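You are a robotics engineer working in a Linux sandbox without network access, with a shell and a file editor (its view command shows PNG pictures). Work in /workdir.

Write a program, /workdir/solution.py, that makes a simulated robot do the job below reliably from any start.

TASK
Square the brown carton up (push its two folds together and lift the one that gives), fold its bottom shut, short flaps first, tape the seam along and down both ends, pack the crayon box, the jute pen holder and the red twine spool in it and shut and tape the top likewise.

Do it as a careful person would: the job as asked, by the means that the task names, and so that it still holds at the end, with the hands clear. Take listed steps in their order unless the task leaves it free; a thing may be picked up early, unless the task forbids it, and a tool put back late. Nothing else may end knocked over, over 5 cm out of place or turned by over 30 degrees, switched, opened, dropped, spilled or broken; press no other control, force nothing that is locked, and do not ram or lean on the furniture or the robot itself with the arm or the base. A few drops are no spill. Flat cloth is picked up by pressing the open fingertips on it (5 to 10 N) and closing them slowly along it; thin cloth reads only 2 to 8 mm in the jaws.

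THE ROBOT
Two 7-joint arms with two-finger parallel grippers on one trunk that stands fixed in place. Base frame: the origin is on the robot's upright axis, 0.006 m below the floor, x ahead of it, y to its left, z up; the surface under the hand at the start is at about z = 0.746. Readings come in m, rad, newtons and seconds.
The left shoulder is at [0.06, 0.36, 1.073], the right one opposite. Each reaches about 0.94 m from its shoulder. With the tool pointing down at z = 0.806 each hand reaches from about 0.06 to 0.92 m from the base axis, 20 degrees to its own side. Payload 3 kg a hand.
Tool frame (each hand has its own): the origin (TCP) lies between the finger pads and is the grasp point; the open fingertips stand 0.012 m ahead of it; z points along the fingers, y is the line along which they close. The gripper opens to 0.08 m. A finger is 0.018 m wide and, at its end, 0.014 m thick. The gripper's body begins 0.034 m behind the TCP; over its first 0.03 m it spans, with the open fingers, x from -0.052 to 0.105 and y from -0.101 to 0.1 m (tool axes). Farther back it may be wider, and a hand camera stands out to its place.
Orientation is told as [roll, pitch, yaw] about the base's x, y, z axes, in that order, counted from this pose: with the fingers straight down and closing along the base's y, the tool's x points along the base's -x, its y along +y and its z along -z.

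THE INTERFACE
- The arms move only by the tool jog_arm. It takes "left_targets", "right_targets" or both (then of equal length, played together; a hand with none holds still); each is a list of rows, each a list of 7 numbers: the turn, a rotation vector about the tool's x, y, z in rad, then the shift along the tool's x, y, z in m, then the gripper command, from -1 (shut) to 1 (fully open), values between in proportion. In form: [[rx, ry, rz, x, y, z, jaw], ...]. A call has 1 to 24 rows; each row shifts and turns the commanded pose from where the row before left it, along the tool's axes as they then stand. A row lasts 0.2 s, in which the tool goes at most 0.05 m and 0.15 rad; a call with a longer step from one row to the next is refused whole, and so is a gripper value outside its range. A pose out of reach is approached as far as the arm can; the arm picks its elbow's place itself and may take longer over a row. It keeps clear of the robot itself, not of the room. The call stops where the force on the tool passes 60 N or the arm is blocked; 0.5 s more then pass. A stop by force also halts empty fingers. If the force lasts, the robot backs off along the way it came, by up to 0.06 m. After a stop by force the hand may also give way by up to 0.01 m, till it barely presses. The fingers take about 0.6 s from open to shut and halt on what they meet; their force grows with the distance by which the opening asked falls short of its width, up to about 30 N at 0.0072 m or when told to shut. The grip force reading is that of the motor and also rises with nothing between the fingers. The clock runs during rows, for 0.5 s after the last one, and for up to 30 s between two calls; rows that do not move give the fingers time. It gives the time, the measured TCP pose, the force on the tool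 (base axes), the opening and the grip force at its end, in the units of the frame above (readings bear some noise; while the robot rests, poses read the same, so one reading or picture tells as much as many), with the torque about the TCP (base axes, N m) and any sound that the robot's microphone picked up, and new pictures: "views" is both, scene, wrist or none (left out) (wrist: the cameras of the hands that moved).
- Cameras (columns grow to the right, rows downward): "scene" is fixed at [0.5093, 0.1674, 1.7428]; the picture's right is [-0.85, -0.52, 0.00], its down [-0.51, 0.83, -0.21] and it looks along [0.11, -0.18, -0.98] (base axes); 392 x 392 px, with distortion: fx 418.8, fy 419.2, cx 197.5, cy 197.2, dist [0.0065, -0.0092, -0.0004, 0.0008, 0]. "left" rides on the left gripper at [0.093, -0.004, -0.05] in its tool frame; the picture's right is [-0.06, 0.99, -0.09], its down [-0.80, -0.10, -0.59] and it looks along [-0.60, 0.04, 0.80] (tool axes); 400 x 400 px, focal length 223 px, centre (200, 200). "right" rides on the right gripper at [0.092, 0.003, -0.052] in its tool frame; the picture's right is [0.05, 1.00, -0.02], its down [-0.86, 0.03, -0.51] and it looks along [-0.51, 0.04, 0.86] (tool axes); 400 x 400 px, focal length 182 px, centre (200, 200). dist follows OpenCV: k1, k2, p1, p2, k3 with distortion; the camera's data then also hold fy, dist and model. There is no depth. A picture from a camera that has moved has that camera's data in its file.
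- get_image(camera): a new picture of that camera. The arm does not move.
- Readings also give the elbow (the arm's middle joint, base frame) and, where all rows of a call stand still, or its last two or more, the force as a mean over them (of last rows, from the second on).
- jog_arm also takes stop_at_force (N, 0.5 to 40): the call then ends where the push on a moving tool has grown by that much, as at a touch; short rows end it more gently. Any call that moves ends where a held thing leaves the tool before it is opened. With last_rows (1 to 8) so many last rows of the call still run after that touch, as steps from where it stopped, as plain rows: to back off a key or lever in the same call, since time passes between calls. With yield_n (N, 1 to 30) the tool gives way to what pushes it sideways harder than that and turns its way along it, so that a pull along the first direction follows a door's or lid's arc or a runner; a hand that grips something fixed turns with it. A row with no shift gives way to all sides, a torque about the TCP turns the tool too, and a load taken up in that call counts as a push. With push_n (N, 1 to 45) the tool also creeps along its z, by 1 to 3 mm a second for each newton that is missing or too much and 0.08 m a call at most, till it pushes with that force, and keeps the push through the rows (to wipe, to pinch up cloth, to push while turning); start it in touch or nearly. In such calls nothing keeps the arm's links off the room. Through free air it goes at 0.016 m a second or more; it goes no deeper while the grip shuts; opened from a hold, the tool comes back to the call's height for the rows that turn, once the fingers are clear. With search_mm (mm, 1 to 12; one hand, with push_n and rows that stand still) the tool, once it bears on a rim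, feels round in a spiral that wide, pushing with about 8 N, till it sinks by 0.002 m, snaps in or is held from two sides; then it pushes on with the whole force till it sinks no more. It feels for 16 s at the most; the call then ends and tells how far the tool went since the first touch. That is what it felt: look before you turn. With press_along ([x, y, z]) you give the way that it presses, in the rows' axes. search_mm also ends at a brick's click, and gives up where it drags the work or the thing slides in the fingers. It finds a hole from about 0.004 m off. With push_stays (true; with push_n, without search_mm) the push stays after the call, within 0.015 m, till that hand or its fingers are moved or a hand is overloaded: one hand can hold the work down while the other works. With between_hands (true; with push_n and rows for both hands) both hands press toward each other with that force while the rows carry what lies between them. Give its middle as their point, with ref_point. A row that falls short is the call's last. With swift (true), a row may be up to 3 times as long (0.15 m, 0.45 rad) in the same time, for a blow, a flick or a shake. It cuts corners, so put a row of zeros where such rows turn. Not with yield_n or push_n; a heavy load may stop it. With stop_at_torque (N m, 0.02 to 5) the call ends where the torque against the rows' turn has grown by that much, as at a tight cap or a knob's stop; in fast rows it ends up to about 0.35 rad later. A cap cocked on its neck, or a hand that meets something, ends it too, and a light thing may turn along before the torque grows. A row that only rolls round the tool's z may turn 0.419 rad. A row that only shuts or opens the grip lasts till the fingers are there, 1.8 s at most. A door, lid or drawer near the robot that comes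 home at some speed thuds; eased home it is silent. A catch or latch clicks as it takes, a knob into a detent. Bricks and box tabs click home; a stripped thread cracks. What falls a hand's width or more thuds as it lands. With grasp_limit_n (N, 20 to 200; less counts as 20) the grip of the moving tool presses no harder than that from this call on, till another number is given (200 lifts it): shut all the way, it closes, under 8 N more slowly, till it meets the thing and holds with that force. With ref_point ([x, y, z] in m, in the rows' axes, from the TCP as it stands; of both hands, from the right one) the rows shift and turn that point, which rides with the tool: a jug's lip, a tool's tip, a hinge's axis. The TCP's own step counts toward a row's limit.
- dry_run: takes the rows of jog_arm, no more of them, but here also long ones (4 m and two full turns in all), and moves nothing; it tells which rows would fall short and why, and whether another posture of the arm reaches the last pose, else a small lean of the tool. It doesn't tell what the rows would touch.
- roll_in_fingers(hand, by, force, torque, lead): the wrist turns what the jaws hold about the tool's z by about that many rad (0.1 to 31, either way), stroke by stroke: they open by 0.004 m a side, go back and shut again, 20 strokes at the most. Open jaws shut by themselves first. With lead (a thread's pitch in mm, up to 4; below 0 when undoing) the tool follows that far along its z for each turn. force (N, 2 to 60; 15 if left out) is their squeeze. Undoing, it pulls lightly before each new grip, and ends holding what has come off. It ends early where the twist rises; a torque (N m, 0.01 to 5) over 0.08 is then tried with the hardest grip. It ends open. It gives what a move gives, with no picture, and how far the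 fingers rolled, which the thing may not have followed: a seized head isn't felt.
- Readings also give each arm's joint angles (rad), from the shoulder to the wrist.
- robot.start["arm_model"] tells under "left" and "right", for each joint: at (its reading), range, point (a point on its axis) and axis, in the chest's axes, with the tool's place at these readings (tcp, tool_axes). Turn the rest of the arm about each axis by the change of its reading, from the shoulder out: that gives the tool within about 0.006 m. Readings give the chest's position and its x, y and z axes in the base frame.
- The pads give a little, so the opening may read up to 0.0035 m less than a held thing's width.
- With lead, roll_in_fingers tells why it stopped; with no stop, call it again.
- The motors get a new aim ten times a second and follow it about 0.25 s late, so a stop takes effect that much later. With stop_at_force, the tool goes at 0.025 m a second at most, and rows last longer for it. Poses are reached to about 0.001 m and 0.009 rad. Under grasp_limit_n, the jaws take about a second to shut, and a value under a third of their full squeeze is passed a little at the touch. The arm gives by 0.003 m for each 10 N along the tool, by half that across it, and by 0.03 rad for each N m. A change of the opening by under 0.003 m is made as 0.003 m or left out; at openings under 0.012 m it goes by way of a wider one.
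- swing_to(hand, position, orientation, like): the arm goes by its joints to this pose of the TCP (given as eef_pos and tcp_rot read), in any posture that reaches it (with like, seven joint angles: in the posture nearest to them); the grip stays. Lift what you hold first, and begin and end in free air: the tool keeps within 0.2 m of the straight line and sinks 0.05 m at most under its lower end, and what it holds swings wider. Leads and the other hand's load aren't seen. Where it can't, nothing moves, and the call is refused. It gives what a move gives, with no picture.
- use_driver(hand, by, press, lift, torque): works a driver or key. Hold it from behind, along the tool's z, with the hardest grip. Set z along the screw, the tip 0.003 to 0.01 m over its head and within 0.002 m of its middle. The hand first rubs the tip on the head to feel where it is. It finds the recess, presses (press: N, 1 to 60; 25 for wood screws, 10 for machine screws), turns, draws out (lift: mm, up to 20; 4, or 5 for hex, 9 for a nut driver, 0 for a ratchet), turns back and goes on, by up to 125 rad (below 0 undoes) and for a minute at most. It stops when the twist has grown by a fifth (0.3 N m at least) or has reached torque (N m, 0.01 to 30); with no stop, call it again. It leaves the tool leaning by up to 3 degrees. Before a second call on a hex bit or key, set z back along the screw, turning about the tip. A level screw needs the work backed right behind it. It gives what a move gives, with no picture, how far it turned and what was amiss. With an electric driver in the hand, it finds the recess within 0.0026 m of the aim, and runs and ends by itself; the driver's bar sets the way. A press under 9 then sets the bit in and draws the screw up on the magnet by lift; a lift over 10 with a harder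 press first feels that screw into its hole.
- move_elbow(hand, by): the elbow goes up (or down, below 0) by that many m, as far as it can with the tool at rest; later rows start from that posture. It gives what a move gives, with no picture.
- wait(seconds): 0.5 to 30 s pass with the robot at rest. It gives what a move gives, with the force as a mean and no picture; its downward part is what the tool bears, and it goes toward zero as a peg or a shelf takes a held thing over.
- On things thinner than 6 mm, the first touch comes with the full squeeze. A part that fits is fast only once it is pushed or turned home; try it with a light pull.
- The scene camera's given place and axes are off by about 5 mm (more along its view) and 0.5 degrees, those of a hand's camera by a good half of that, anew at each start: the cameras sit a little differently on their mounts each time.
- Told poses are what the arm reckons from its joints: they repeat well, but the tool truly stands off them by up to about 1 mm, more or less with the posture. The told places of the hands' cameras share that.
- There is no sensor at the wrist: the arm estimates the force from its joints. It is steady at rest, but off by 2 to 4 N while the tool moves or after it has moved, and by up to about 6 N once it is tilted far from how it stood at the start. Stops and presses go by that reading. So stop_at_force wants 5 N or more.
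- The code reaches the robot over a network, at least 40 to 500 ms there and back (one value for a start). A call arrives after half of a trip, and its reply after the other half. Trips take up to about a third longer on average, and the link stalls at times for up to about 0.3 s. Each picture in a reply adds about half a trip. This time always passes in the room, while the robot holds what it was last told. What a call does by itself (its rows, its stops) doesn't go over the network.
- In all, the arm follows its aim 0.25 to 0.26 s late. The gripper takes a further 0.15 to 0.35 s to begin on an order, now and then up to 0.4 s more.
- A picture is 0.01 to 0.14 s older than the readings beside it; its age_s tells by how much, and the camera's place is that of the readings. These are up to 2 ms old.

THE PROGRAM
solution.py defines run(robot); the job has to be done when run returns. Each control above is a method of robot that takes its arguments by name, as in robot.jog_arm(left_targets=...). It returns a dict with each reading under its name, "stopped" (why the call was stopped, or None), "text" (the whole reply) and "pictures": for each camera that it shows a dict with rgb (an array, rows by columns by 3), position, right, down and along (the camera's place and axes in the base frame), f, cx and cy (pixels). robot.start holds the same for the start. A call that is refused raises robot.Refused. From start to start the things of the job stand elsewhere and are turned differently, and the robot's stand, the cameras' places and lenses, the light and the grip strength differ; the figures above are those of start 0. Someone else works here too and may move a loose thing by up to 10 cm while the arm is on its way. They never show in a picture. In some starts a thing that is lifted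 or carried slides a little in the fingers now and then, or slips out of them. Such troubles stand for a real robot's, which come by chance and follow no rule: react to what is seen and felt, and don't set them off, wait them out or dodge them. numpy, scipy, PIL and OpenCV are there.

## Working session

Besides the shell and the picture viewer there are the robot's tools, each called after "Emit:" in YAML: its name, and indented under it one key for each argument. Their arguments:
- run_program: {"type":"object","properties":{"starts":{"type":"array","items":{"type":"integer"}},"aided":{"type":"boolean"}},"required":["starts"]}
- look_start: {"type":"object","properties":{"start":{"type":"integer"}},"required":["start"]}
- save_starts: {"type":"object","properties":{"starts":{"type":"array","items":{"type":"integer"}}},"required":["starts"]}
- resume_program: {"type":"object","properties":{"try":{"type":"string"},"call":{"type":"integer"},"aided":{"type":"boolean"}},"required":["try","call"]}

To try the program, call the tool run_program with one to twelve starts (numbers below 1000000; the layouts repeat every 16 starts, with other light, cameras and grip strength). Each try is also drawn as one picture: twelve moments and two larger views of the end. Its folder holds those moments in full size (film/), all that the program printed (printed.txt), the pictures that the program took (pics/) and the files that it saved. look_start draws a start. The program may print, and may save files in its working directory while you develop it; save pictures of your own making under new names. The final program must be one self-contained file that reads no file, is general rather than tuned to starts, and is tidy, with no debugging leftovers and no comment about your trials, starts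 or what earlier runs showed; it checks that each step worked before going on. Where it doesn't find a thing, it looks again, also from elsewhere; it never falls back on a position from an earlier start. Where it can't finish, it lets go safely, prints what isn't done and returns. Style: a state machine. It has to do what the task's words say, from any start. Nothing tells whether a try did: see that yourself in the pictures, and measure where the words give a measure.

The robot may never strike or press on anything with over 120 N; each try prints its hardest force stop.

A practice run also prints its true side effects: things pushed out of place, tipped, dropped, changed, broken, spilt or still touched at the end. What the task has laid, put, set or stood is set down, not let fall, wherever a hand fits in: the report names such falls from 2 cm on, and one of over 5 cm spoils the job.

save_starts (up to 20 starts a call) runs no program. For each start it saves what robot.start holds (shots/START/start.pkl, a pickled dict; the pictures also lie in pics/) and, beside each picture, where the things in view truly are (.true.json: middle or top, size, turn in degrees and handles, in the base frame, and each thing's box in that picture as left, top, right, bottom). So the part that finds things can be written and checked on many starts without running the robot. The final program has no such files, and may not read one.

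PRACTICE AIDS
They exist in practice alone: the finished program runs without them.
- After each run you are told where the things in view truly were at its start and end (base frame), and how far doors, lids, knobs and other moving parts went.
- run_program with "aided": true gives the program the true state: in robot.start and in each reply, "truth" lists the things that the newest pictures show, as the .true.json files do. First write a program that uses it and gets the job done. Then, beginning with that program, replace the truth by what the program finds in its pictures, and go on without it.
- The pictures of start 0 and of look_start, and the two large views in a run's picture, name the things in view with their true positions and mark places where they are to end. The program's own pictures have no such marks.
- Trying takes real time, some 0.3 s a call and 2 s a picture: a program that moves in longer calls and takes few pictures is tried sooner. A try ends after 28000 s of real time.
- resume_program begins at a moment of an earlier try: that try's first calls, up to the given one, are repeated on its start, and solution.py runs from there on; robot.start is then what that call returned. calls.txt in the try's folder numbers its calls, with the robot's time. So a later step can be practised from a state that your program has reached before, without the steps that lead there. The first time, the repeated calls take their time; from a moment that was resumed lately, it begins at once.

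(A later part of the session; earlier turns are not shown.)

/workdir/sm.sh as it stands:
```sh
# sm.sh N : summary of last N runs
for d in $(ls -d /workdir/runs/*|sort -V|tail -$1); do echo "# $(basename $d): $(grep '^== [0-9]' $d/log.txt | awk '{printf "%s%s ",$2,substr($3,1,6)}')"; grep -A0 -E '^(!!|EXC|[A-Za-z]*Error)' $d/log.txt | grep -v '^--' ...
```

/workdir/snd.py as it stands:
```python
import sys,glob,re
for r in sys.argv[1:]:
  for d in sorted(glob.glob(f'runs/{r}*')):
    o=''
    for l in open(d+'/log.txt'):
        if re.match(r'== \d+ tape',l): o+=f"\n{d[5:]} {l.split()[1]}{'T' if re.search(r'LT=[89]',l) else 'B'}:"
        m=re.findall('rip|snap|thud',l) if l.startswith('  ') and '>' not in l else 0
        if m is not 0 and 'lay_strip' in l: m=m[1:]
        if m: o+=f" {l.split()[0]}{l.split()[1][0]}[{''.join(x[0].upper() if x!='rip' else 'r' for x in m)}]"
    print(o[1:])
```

```bash
cd /workdir; bash sm.sh 6 | sed 's/[0-9]*\(survey\|feel_t\|make_r\|turn_a\) //g'; python3 snd.py 051 2>/dev/null; grep -h tape_contrast runs/051*/log.txt
```

```text
# 051_start18: 51slide 59slide 64square 77stand_ 88fold_s 108fold_l 117tape 164check_ 169tip_on 176recove 181tip_on 192set_up 203spread 211pack 231pack 251pack 271pack 271raise_ 290fold_s 310fold_l 319tape 365check_ 
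!! tip_on_end: stopped in row 3 (left hand): the arm was blocked (forearm on something outside); the commanded pose is now the measured one
# 051_start19: 25slide 34slide 39square 52stand_ 63fold_s 83fold_l 92tape 138check_ 143tip_on 150recove 155tip_on 166set_up 177spread 185pack 205pack 225pack 245pack 245raise_ 264fold_s 284fold_l 293tape 339check_ 
!! tip_on_end: stopped in row 4 (left hand): the arm was blocked; the commanded pose is now the measured one
# 051_start21: 25slide 33slide 38square 51stand_ 62fold_s 82fold_l 91tape 103recove 108fold_l 117tape 163check_ 168tip_on 175recove 180tip_on 191set_up 202spread 210pack 230pack 250pack 270pack 270raise_ 289fold_s 309fold_l 318tape 364check_ 
!! tape: stopped in row 5 (right hand): the held thing left the tool; the commanded pose is now the measured one
!! tip_on_end: stopped in row 3 (left hand): the arm was blocked (forearm on something outside); the commanded pose is now the measured one
# 051_start22: 51slide 59slide 64square 77stand_ 88fold_s 97recove 102fold_s 111recove 116fold_s 125recove 130fold_s 
!! fold_short: stopped in row 7 (right hand): the force on the tool passed its limit at 62 N (the readings are from after the stop); the commanded pose is now the measure
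!! fold_short: stopped in row 7 (right hand): the force on the tool passed its limit at 64 N (the readings are from after the stop); the commanded pose is now the measure
!! fold_short: stopped in row 7 (right hand): the force on the tool passed its limit at 63 N (the readings are from after the stop); the commanded pose is now the measure
!! fold_short: stopped in row 7 (left hand): the force on the tool passed its limit at 64 N (the readings are from after the stop); the commanded pose is now the measured
!! not done
# 051_start23: 38slide 46slide 51square 64stand_ 75fold_s 95fold_l 104tape 152check_ 157tip_on 164recove 169tip_on 180set_up 191spread 199pack 219pack 247pack 267pack 267raise_ 286fold_s 306fold_l 315tape 361check_ 
!! tip_on_end: stopped in row 3 (left hand): the arm was blocked; the commanded pose is now the measured one
# 051_start24: 13recove 17recove 30recove 34recove 38recove 51recove 
!! feel_table: the right hand fell short
!! survey: stopped in row 17 (left hand): the force on the tool passed its limit at 60 N (the readings are from after the stop); the commanded pose is now the measured on
!! feel_table: the right hand fell short
!! survey: the right hand fell short
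!! survey: stopped in row 19 (left hand): the force on the tool passed its limit at 78 N (the readings are from after the stop); the commanded pose is now the measured on
!! feel_table: the right hand fell short
!! feel_table: the right hand fell short
!! not done
051_start18 117B: 140l[rr] 141l[rr] 144l[rrrrrr] 145h[r] 151p[r] 155l[r] 156l[S]
051_start18 319T: 341l[r] 342l[rr] 345l[rrrrr] 347h[r] 351p[r] 356l[r] 357l[S]
051_start19 92B: 114p[r] 115l[r] 116l[r] 117l[rr] 120l[rrrrrr] 123l[r] 126p[r] 129l[r] 130l[S]
051_start19 293T: 316l[r] 317l[rr] 320l[rrrrr] 325p[r] 330l[r] 331l[S]
051_start21 91B:
051_start21 117B: 136p[r] 139l[r] 140l[r] 141l[rr] 144l[rrrr] 145h[r] 152p[r] 154l[r] 155l[S]
051_start21 318T: 340l[r] 341l[r] 342l[rr] 345l[rrrrrr] 353p[r] 355l[r] 356l[S]

051_start23 104B: 126p[r] 127l[r] 128l[rr] 129l[rr] 132l[rrrrrr] 139p[r] 143l[r] 144l[S]
051_start23 315T: 337l[r] 338l[r] 341l[rrrrr] 347p[r] 352l[r] 353l[S]

  > 169 tape_contrast 27,23,22,22,21,22,21,21,20,19,26,29,27,16,0
  > 370 tape_contrast 24,24,24,24,24,24,25,23,22,21,15,27,26,0,0
  > 143 tape_contrast 25,25,24,24,24,22,21,21,19,18,16,30,30,11,9
  > 344 tape_contrast 26,25,26,26,25,24,23,22,21,20,19,29,29,0,0
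  > 168 tape_contrast 29,28,28,27,26,25,25,23,23,21,21,33,34,7,6
  > 369 tape_contrast 29,29,29,28,28,27,26,26,24,23,19,32,31,7,5
  > 157 tape_contrast 19,20,20,17,19,18,18,18,17,16,14,20,22,9,8
  > 366 tape_contrast 20,21,20,18,20,20,20,20,18,18,16,20,20,0,0
```

```bash
cd /workdir && ls && wc -l src/*.py
```

```text
build.py
e1.py
e_data.py
e_flip.py
e_flip0.py
e_long.py
e_long0.py
e_pack.py
e_short.py
e_spread.py
e_square.py
e_stand.py
e_tape1.py
e_tape2.py
e_tape3.py
ed.py
endv.py
fake.py
geo.py
h0.pkl
h1.pkl
h2.pkl
kin.py
l0.pkl
l0.png
last.sh
lay.py
lg.sh
lib0.py
lib1.py
log.txt
mont.py
montr.py
pics
pv.py
r0.pkl
r0.png
runs
s0.pkl
s0.png
s1.pkl
s1.png
s2.pkl
s2.png
shots
sm.sh
snd.py
solution.py
src
start0
state.pkl
t.py
t2.py
tr.py
v
vt.py
x.py
   92 src/a_geom.py
  150 src/b_vision.py
   67 src/c_shapes.py
  100 src/d_carton.py
   82 src/dev.py
  127 src/e_hands.py
  184 src/f_room.py
  570 src/g_job.py
 1372 total
```

```bash
cd /workdir && cat src/g_job.py | sed -n 1,420p
```

```text
ROLLER, LEG = vec(-0.184, -0.036, 0), 0.048


class Job:
    """The job as a state machine: each state is a method that does one step, checks it and gives the next state."""

    def __init__(self, robot):
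        self.hands, self.room = Hands(robot), Room()
        self.carton = self.gun_home = self.held = None
        self.taped, self.setbacks = set(), Counter()
        self.lookouts = cycle([(0.4, 0.3, 1.2), (0.48, 0.4, 1.14), (0.36, 0.2, 1.14)])

    # Looking

    def rest(self, place, height, bearings=(130, -130)):
        """Both hands go to either side above a place, and give their views of it."""
        poses = {hand: Frame(place.point + 0.2 * outward + height * Z, leaning(outward, 5, outward), OPEN)
                 for hand, outward in zip(HANDS, (toward(place.yaw + angle) for angle in bearings))}
        self.hands.move({hand: [pose] for hand, pose in poses.items()})
        for hand, pose in poses.items():
            self.hands.relax(hand, pose)
        self.hands.trail.clear()
        return [self.hands.view(hand) for hand in HANDS]

    def stand_back(self):
        """Raises the hands out of the scene camera's way, to another place each time."""
        x, y, z = next(self.lookouts)
        self.hands.both(lambda side: [Frame((x, side * y, z), DOWN, OPEN)])
        self.hands.trail.clear()

    def see_flat(self):
        room = self.room
        views = self.rest(Place(room.flat.point, room.flat.yaw / 2), 0.3)
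        score, place = search(views, FLAT, room.flat, square_grid(0.13, 0.13, 0.012), 0.012, 45, 5)[0]
        if score < 0.25:
            raise Setback("the flat carton is not where it was")
        shift, room.flat = place.distance(room.flat), place
        return shift

    def see_carton(self, views=None, **expected):
        carton = replace(self.carton, **expected)
        score, carton = carton.fitted(views or self.rest(carton.place, 0.34 if carton.upright else 0.4))
        if score < 0.25:
            raise Setback(f"the carton does not stand {carton.stance}")
        self.carton = carton
        return carton

    def see_thing(self, thing, hand, span=0.13):
        """Looks for a thing near where it was, from where the hand is, and tells whether it is there."""
        views = [self.hands.view(hand)]
        shifts = square_grid(span, span, 0.008)
        score, place = thing.find(views, thing.place, shifts[self.room.clearance(thing.place.world(shifts), thing) > 0], 0.008)
        if score > thing.sure:
            place, thing.sizes = polish(views, thing.shape, place, type(thing).sizes, thing.slack)
            thing.place = Place(place.point, place.yaw if thing.period else thing.place.yaw)
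        return score > thing.sure

    def seek(self, thing, views):
        """Looks for a thing all over the table."""
        room, step = self.room, 0.024 if thing is self.room.gun else 0.012
        middle, shifts = room.table.moved(0.25), square_grid(0.26, TABLE_HALF, step)
        spots = middle.world(shifts)
        off_carton = room.from_flat(spots) if self.carton is None else beyond(self.carton.place, spots, *self.carton_bounds())
        free = (room.clearance(spots, thing) > 0.015) & ((off_carton > 0) | (thing is room.gun))
        score, place = thing.find(views, middle, shifts[free], step)
        if score < thing.sure / 2:
            raise Setback(f"the {thing.name} is not to be seen")
        thing.place = place

    # Getting ready

    def survey(self):
        hands, room = self.hands, self.room
        start = hands.robot.start["pictures"]
        shots = {hand: [(View(start[hand]), hands.pose(hand))] for hand in HANDS}
        self.stand_back()
        views = [View(hands.picture("scene"))]
        for hand in HANDS:
            picture = hands.picture(hand)
            hands.mount_error[hand] = mount_error(shots[hand] + [(View(picture), hands.pose(hand))])
            views.append(View(picture, hands.pose(hand), hands.mount_error[hand]))
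        score, flat = search(views, FLAT, Place((0.58, 0, 0.74)), square_grid(0.24, 0.62, 0.024), 0.024, 72, 8, 20)[0]
        views += self.rest(Place(flat.point, bearing(flat.point)), 0.36)
        near = square_grid(0.03, 0.03, 0.006)
        score, flat = max((search(views[1:], FLAT, flat.moved(z=z), near, 0.006, 6, 2, 1)[0]
                           for z in np.arange(-0.03, 0.031, 0.004)), key=lambda pair: pair[0])
        if score < 0.25:
            raise Setback("the flat carton is not to be seen")
        room.flat = flat
        front = Place(flat.point, bearing(flat.point)).moved(-0.2)
        room.table = search(views, TABLE, front, square_grid(0.2, 0.3, 0.03), 0.03, 36, 4, 20)[0][1]
        room.leaflet = search(views, LEAFLET, room.table.moved(0.42), square_grid(0.18, 0.36, 0.024), 0.024, 42, 7, 20)[0][1]
        for thing in room.loose:
            self.seek(thing, views)
        return self.feel_table

    def feel_table(self):
        hands, room = self.hands, self.room
        spots = room.flat.world(square_grid(0.3, 0.45, 0.01))
        free = np.min([room.clearance(spots) - 0.09, room.from_flat(spots), room.from_rim(spots)], 0)
        hand, spot = min(((hand, spots[np.argmax(np.minimum(free, 0.05) - 0.02 * abs(room.stretch(hand, spots) - 0.55))])
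                          for hand in HANDS), key=lambda pair: room.stretch(*pair))
        pose = Frame(spot + TIP * Z, hands.aim[hand].axes, 0.02)
        hands.one(hand, pose.shifted(0.2 * Z), pose.shifted(0.015 * Z))
        if not hands.one(hand, pose.shifted(-0.015 * Z), step=0.002, stop_at_force=6):
            raise Setback("the table is not where it was seen")
        room.set_height(hands.pose(hand).point[2] - TIP)
        hands.one(hand, pose.shifted(0.25 * Z))
        self.gun_home = room.gun.place
        room.choose_work_place()
        return self.make_room

    def make_room(self):
        room = self.room
        for thing in (room.gun, room.holder, room.spool, room.box):
            if room.in_the_way(thing):
                self.park(thing)
                return self.make_room
        return self.slide

    def slide(self):
        """Both hands press on the flat carton and slide it to where it is squared."""
        room = self.room
        if self.see_flat() > 0.02:
            return self.make_room
        if room.flat.distance(room.squaring) < 0.012 and abs(room.flat.yaw - room.squaring.yaw) < 3:
            return self.square

        def on(place, side, height):
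            return Frame(place.at(0, side * 0.11, TIP + height), tool_axes(-Z, side * place.left), 0.06)

        self.hands.both(lambda side: [on(room.flat, side, 0.15), on(room.flat, side, 0.03)])
        self.hands.both(lambda side: [on(room.flat, side, 0.005)], step=0.005)
        self.hands.both(lambda side: [on(place, side, 0.005) for place in room.flat.way_to(room.squaring)]
                        + [on(room.squaring, side, 0.1)], step=0.015, spin=0.08)
        room.flat = room.squaring
        return self.slide

    # Picking and placing

    def hand_clearance(self, pose, thing):
        centres, radii = hand_balls(pose)
        room = self.room.clearance(centres, thing)
        if self.carton:
            room = np.minimum(room, beyond(self.carton.place, centres, *self.carton_bounds()))
        return (room - radii).min()

    def carton_bounds(self):
        corners = self.carton.panels().reshape(-1, 3)
        return corners.min(0), corners.max(0)

    def choose_grip(self, thing):
        """The hand and the grip that have room and come most easily."""
        options = []
        for rank, hand in enumerate(thing.hands):
            for grip in thing.grips():
                pose = carried(thing.place, grip)
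                twist = abs(wrap(bearing(pose.axes[:, 0]) - HANDS[hand] * 100))
                cost = 30 * max(0.015 - self.hand_clearance(pose, thing), 0) + (twist / 250) ** 2 + rank
                options.append((cost, hand, grip, pose))
        for _, hand, grip, pose in sorted(options, key=lambda option: option[0]):
            if self.room.stretch(hand, pose.at(z=-0.21)) < 0.8 and self.hands.reaches(hand, pose.shifted(0.2 * Z), pose):
                return hand, grip
        raise Setback(f"no hand reaches the {thing.name}")

    def approach(self, thing):
        """Brings a hand to just above a thing, looking at it twice on the way; gives the hand and its grip."""
        hands = self.hands
        for _ in range(5):
            hand, grip = self.choose_grip(thing)
            hands.one(hand, carried(thing.place, grip).shifted(0.22 * Z))
            hands.trail.clear()
            for height in (0.13, 0.05):
                was = thing.place
                hands.one(hand, carried(was, grip).shifted(height * Z), step=0.025)
                seen = self.see_thing(thing, hand)
                if not seen or was.distance(thing.place) > 0.02 or abs(was.yaw - thing.place.yaw) > 15:
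                    break
            else:
                return hand, grip
            hands.retrace()
            if not seen:
                self.stand_back()
                self.seek(thing, [View(hands.picture("scene")), *map(hands.view, HANDS)])
        raise Setback(f"the {thing.name} is not where it seems to be")

    def take(self, thing):
        hands = self.hands
        hand, grip = self.approach(thing)
        pose = carried(thing.place, grip)
        if hands.one(hand, pose.shifted(0.04 * Z), pose, step=0.005, stop_at_force=8):
            raise Setback(f"the fingers met something on the way down to the {thing.name}")
        if abs(hands.grip(hand, 0, grasp_limit_n=thing.squeeze) - thing.width) > 0.008:
            raise Setback(f"the fingers did not get the {thing.name}")
        self.held = hand, thing
        return hand, grip

    def put(self, pose, place):
        """Lowers what is held to a pose of the hand, or until it stands, and leaves it at that place."""
        hands, (hand, thing) = self.hands, self.held
        hands.one(hand, pose.shifted(0.02 * Z, 0), step=0.02)
        hands.one(hand, pose.shifted(-0.002 * Z, 0), step=0.003, stop_at_force=8)
        hands.grip(hand, hands.pose(hand).gap + 0.014)
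        hands.trail.clear()
        self.held, thing.place = None, place
        hands.one(hand, hands.aim[hand].shifted(0.2 * Z), step=0.025)

    def carry(self, thing, hand, grip, place):
        """Carries a thing to a place, as low as the others allow, and sets it down."""
        way = [thing.place, *thing.place.way_to(place)]
        low = all(self.hand_clearance(carried(step, grip), thing) > 0
                  and self.room.clearance(step.point, thing) > 0.05 for step in way) and thing is not self.room.gun
        lift = (0.02 if low else 0.085) * Z
        self.hands.one(hand, *(carried(step, grip).shifted(lift, 0) for step in way), step=0.025)
        self.put(carried(place, grip), place)

    def park(self, thing):
        hand, grip = self.take(thing)
        self.carry(thing, hand, grip, self.room.parking(thing, hand))

    # Squaring the carton and turning it

    def square(self):
        """The left fingers back one fold while the right ones push the other toward it and lift it."""
        hands, flat = self.hands, self.room.flat

        def fold(angle):
            return flat.at(0, FLAT_HALF - 0.04 * min(1, 1 - cos(angle)))

        def backing(angle, push, rise=0.0):
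            lean = np.clip((angle - 50) / 2, 0, 22)
            height = 0.001 + 0.018 * sin(lean)
            block = vec(0.046 * cos(lean) - 0.055 * sin(lean), height + 0.046 * sin(lean) + 0.055 * cos(lean))
            inward = min(-BOARD * sin(angle), ((block[1] - BOARD) * cos(angle) - BOARD) / sin(angle) - block[0])
            axes = leaning(flat.left, lean, flat.left)
            return Frame(fold(angle) - flat.left * (inward + push) + Z * (height + rise) - axes @ (-0.009, 0, TIP), axes, 0.04)

        def lifting(angle, push, rise=0.0):
            axes = leaning(-flat.left, 4.5, -flat.ahead)
            pad = fold(angle) - flat.left * (0.22 + 0.15 * cos(angle) + BOARD * sin(angle) - push)
            return Frame(pad + Z * (0.003 + 0.15 * sin(angle) + rise) - axes @ (0, -OPEN / 2, TIP), axes, OPEN)

        def through(stations, step):
            hands.both(lambda side: [(backing if side > 0 else lifting)(*station) for station in stations], step=step)

        through([(2, -0.015, 0.15), (2, -0.008, 0.02), (2, -0.008)], 0.03)
        through([(2, 0.01), (4, 0.014), (7, 0.016), (10, 0.012)], 0.005)
        through([(15, 0.008), (20, 0.006), (30, 0.005), (40, 0.004)], 0.005)
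        through([(angle, 0.003) for angle in range(50, 91, 10)], 0.005)
        hands.move({"left": [backing(97, 0.003)], "right": [lifting(97, 0.003, -0.003)]}, step=0.005)
        hands.one("left", backing(97, -0.012), backing(97, -0.02, 0.003), backing(97, -0.025, 0.04),
                  backing(97, -0.1, 0.15), backing(97, -0.14, 0.25))
        hands.one("right", *(lifting(angle, 0, -0.004) for angle in (100, 110, 120, 127, 133, 127, 120, 110, 100, 90)),
                  lifting(90, -0.005, 0.05), step=0.01)
        self.carton = Carton(Place(fold(90) - 0.11 * flat.left, flat.yaw), "lying", skew=14)
        if abs(self.see_carton().skew) > 35:
            raise Setback("the carton fell flat again")
        return self.stand_up

    def roll_over(self, half, height, target, tilt):
        """Both hands squeeze the carton at a height, lift it and roll its near side up; the squeeze ends at target."""
        place = self.carton.place
        start = place.at(z=height)
        top = vec(*(start + target)[:2] / 2, place.point[2] + 0.192)

        def squeeze(side, point, roll, reach=half - 0.003):
            camera, dip = Z * sin(roll) - place.ahead * cos(roll), tilt * roll / 90
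            axes = tool_axes(-side * place.left * cos(dip) - camera * sin(dip), camera)
            return Frame(point + side * place.left * (reach + 0.009 * sin(dip)) - axes @ (0, 0, TIP), axes, 0.03)

        def above(side, point):
            return Frame(point + 0.16 * Z + side * (half + 0.11) * place.left, tool_axes(-Z, -place.ahead), 0.03)

        self.hands.both(lambda side: [above(side, start), squeeze(side, start + 0.07 * Z, 0, half + 0.06),
                                      squeeze(side, start, 0, half + 0.02 + (side < 0) * 0.15 * sin(self.carton.skew))])
        self.hands.both(lambda side: [squeeze(side, start, 0)], step=0.005)
        self.hands.both(lambda side: [squeeze(side, top, roll) for roll in range(0, 91, 10)]
                        + [squeeze(side, target + 0.01 * Z, 90)], step=0.02, spin=0.1)
        self.hands.both(lambda side: [squeeze(side, target, 90), squeeze(side, target, 90, half + 0.025)], step=0.004)
        self.hands.both(lambda side: [squeeze(side, vec(*target[:2], place.point[2] + 0.28), 90, half + 0.06)])

    def stand_up(self):
        work = Place(self.room.work.point, self.carton.place.yaw)
        self.roll_over(HALF_LENGTH, 0.118, work.at(0.04, 0, 0.129), 0)
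        self.see_carton(place=work, stance="across", skew=0)
        return self.fold_short

    def tip_on_end(self):
        place = self.carton.place
        self.roll_over(HALF_WIDTH, 0.129, place.at(0.035, 0, 0.114), 8)
        self.see_carton(place=place.moved(0.035), stance="on end")
        return self.set_upright

    def set_upright(self):
        work = Place(self.room.work.point, self.carton.place.yaw)
        self.carton = replace(self.carton, place=self.carton.place.moved(-0.035))
        self.roll_over(HALF_WIDTH, 0.145, work.at(0.031, 0, 0.09), 8)
        self.see_carton(place=work, stance="along", upright=True, flaps=(0, 0, 0, 0), shut=False)
        return self.spread

    def swivel(self, stance):
        """The right hand pinches a long flap and turns the carton by a quarter, back onto the work place."""
        carton, work = self.carton, self.room.work
        index, outward, quarter = (2, -X, 90) if carton.stance == "across" else (3, -Y, -90)
        axes = tool_axes(-Z, np.cross(outward, Z))
        pinch = Frame(outward * HALF_WIDTH + Z * (carton.top + 0.058), axes, 0)
        lean = -0.06 * sin(carton.flaps[index]) * outward
        first = carried(carton.place, pinch.shifted(lean, 0.06))
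        self.hands.move({"left": [self.hands.aim["left"].shifted(0.12 * carton.place.left)],
                         "right": [first.shifted(0.08 * Z), first]})
        self.hands.one("right", carried(carton.place, pinch.shifted(0, 0.04)), step=0.01)
        if not 0.0015 < self.hands.grip("right", 0, grasp_limit_n=200) < 0.006:
            raise Setback("the fingers did not get the flap")
        self.hands.one("right", *(carried(place, pinch) for place in carton.place.way_to(work.moved(yaw=quarter), 20)))
        self.hands.grip("right", 0.05)
        self.hands.one("right", self.hands.aim["right"].shifted(0.08 * Z))
        flaps = carton.flaps
        self.see_carton(place=work, stance=stance, flaps=(flaps[1], flaps[0], flaps[3], flaps[2]))

    # The flaps

    def on_flap(self, side, angle, radius, lean, off=0.0, face=1):
        """A fingertip on the flap at one side, `radius` from its crease; face is 1 outside and -1 inside."""
        carton = self.carton
        outward = side * carton.place.left
        along, normal = Z * cos(angle) - outward * sin(angle), face * (outward * cos(angle) + Z * sin(angle))
        if carton.stance == "across":
            crease = carton.place.at(0.004, side * HALF_LENGTH, carton.middle + SHORT_HINGE) - 0.008 * carton.place.ahead
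            axes, fingers = leaning(outward, lean, toward(carton.place.yaw + side * 158)), (-side,)
        else:
            crease = carton.place.at(0, side * HALF_WIDTH, carton.middle + LONG_HINGE)
            axes, fingers = leaning(outward, lean, outward), (-1, 1)
        return touching(axes, 0.06, crease + along * radius + normal * (0.002 + off), normal, fingers)

    def fold_short(self):
        """Bends the short flaps far in, so that they spring back to about level."""
        arc = [(0, 0.055, 40), (15, 0.054, 40), (30, 0.052, 38), (45, 0.05, 35), (60, 0.046, 32), (75, 0.042, 28),
               (90, 0.036, 20), (105, 0.032, 20), (120, 0.03, 20), (135, 0.03, 20)]
        deep = [(150, 0.03, 12), (166, 0.03, 8), (180, 0.03, 0)]
        for stations, step in (([(0, 0.13, 30, 0.04), (0, 0.055, 40, 0.015)], 0.04), (arc, 0.006), (deep, 0.003),
                               ((arc + deep)[:5:-1] + [(90, 0.03, 25, 0.12)], 0.012)):
            self.hands.both(lambda side: [self.on_flap(side, *station) for station in stations], step=step)
        if min(self.see_carton(flaps=(95, 95, *self.carton.flaps[LONG])).flaps[SHORT]) < 70:
            raise Setback("a short flap sprang back")
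        return self.turn_along

    def turn_along(self):
        self.swivel("along")
        return self.fold_long

    def turn_across(self):
        self.swivel("across")
        return self.fold_short

    def fold_long(self):
        first = int(min(0, *self.carton.flaps[LONG]))

        def arc(angles):
            return lambda side: [self.on_flap(side, angle, 0.055 - 0.015 * max(angle, 0) / 90, 35) for angle in angles]

        self.hands.both(lambda side: [self.on_flap(side, first, 0.14, 35, 0.04), self.on_flap(side, first, 0.055, 35, 0.02)])
        if self.hands.both(arc([*range(first, 45, 15), 50]), step=0.004, stop_at_force=22):
            self.hands.retrace()
            self.see_carton()
            return self.turn_across
        self.hands.both(arc((60, 75, 90, 102)), step=0.004)
        self.hands.both(lambda side: arc((75, 60, 45, 30))(side) + [self.on_flap(side, 0, 0.14, 35, 0.04)], step=0.012)
        if min(self.see_carton(flaps=(90, 90, 45, 45)).flaps[LONG]) < 30:
            raise Setback("a long flap sprang back")
        return self.tape

    def spread(self):
        """Bends the long flaps out to let a hand into the carton; bent farther, they would not stay in later."""
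        def arc(angles):
            return lambda side: [self.on_flap(side, -a, 0.055 - a / 9000, 15 + a / 10, face=-1) for a in angles]

        self.hands.both(lambda side: [self.on_flap(side, 0, radius, 15, off, -1)
                                      for radius, off in ((0.14, 0), (0.1, 0.012), (0.055, 0.012))])
        self.hands.both(arc(range(10, 101, 15)), step=0.005)
        self.hands.both(lambda side: arc(range(90, 14, -15))(side) + [self.on_flap(side, -15, 0.14, 15, face=-1)], step=0.012)
        if max(self.see_carton(flaps=(0, 0, -48, -48)).flaps[LONG]) > -35:
            raise Setback("a long flap sprang back")
        return self.pack

    def raise_long(self):
        first = int(min(self.carton.flaps[LONG]))

        def under(side, angle, off=0.0):
            return self.on_flap(side, angle, 0.06, np.interp(angle, (-70, -20), (52, 35)), off)

        def outside(side):
            return under(side, first, 0.01).shifted(0.03 * side * self.carton.place.left)

        self.hands.both(lambda side: [outside(side).shifted(0.1 * Z), outside(side)])
        self.hands.both(lambda side: [under(side, first, 0.01)] + [under(side, a) for a in np.linspace(first, 20, 8)], step=0.006)
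        self.hands.both(lambda side: [under(side, a) for a in (0, -15, -30)] + [under(side, -30).shifted(0.1 * Z)], step=0.015)
        if max(map(abs, self.see_carton(flaps=(0, 0, 0, 0)).flaps[LONG])) > 20:
            raise Setback("a long flap does not stay up")
        return self.turn_across

    # Taping

    def hold_seam(self, x):
        """The left fingertips press both long flaps flat."""
        place = self.carton.place
        pose = Frame(place.at(x, 0, self.carton.top + 0.002), tool_axes(-Z, -place.ahead), OPEN)
        self.hands.one("left", pose.shifted(0.12 * Z + 0.12 * place.left), pose.shifted(0.07 * Z))
        self.hands.one("left", pose, step=0.006)

    def leave_seam(self):
        pose = self.hands.aim["left"]
        self.hands.one("left", pose.shifted(0.07 * Z), pose.shifted(0.12 * Z + 0.24 * self.carton.place.left))

    def roller(self, x, z, pitch, y=0.0):
        """The right hand with the gun's roller x along the seam and z over it, the handle leaning back by pitch."""
        place = self.carton.place
        axes = tool_axes(place.left, Z * cos(pitch) - place.ahead * sin(pitch))
        return Frame(place.at(x, y, self.carton.top + z) - axes @ ROLLER, axes, 0)

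    def roll(self, *stations, step=0.006):
```

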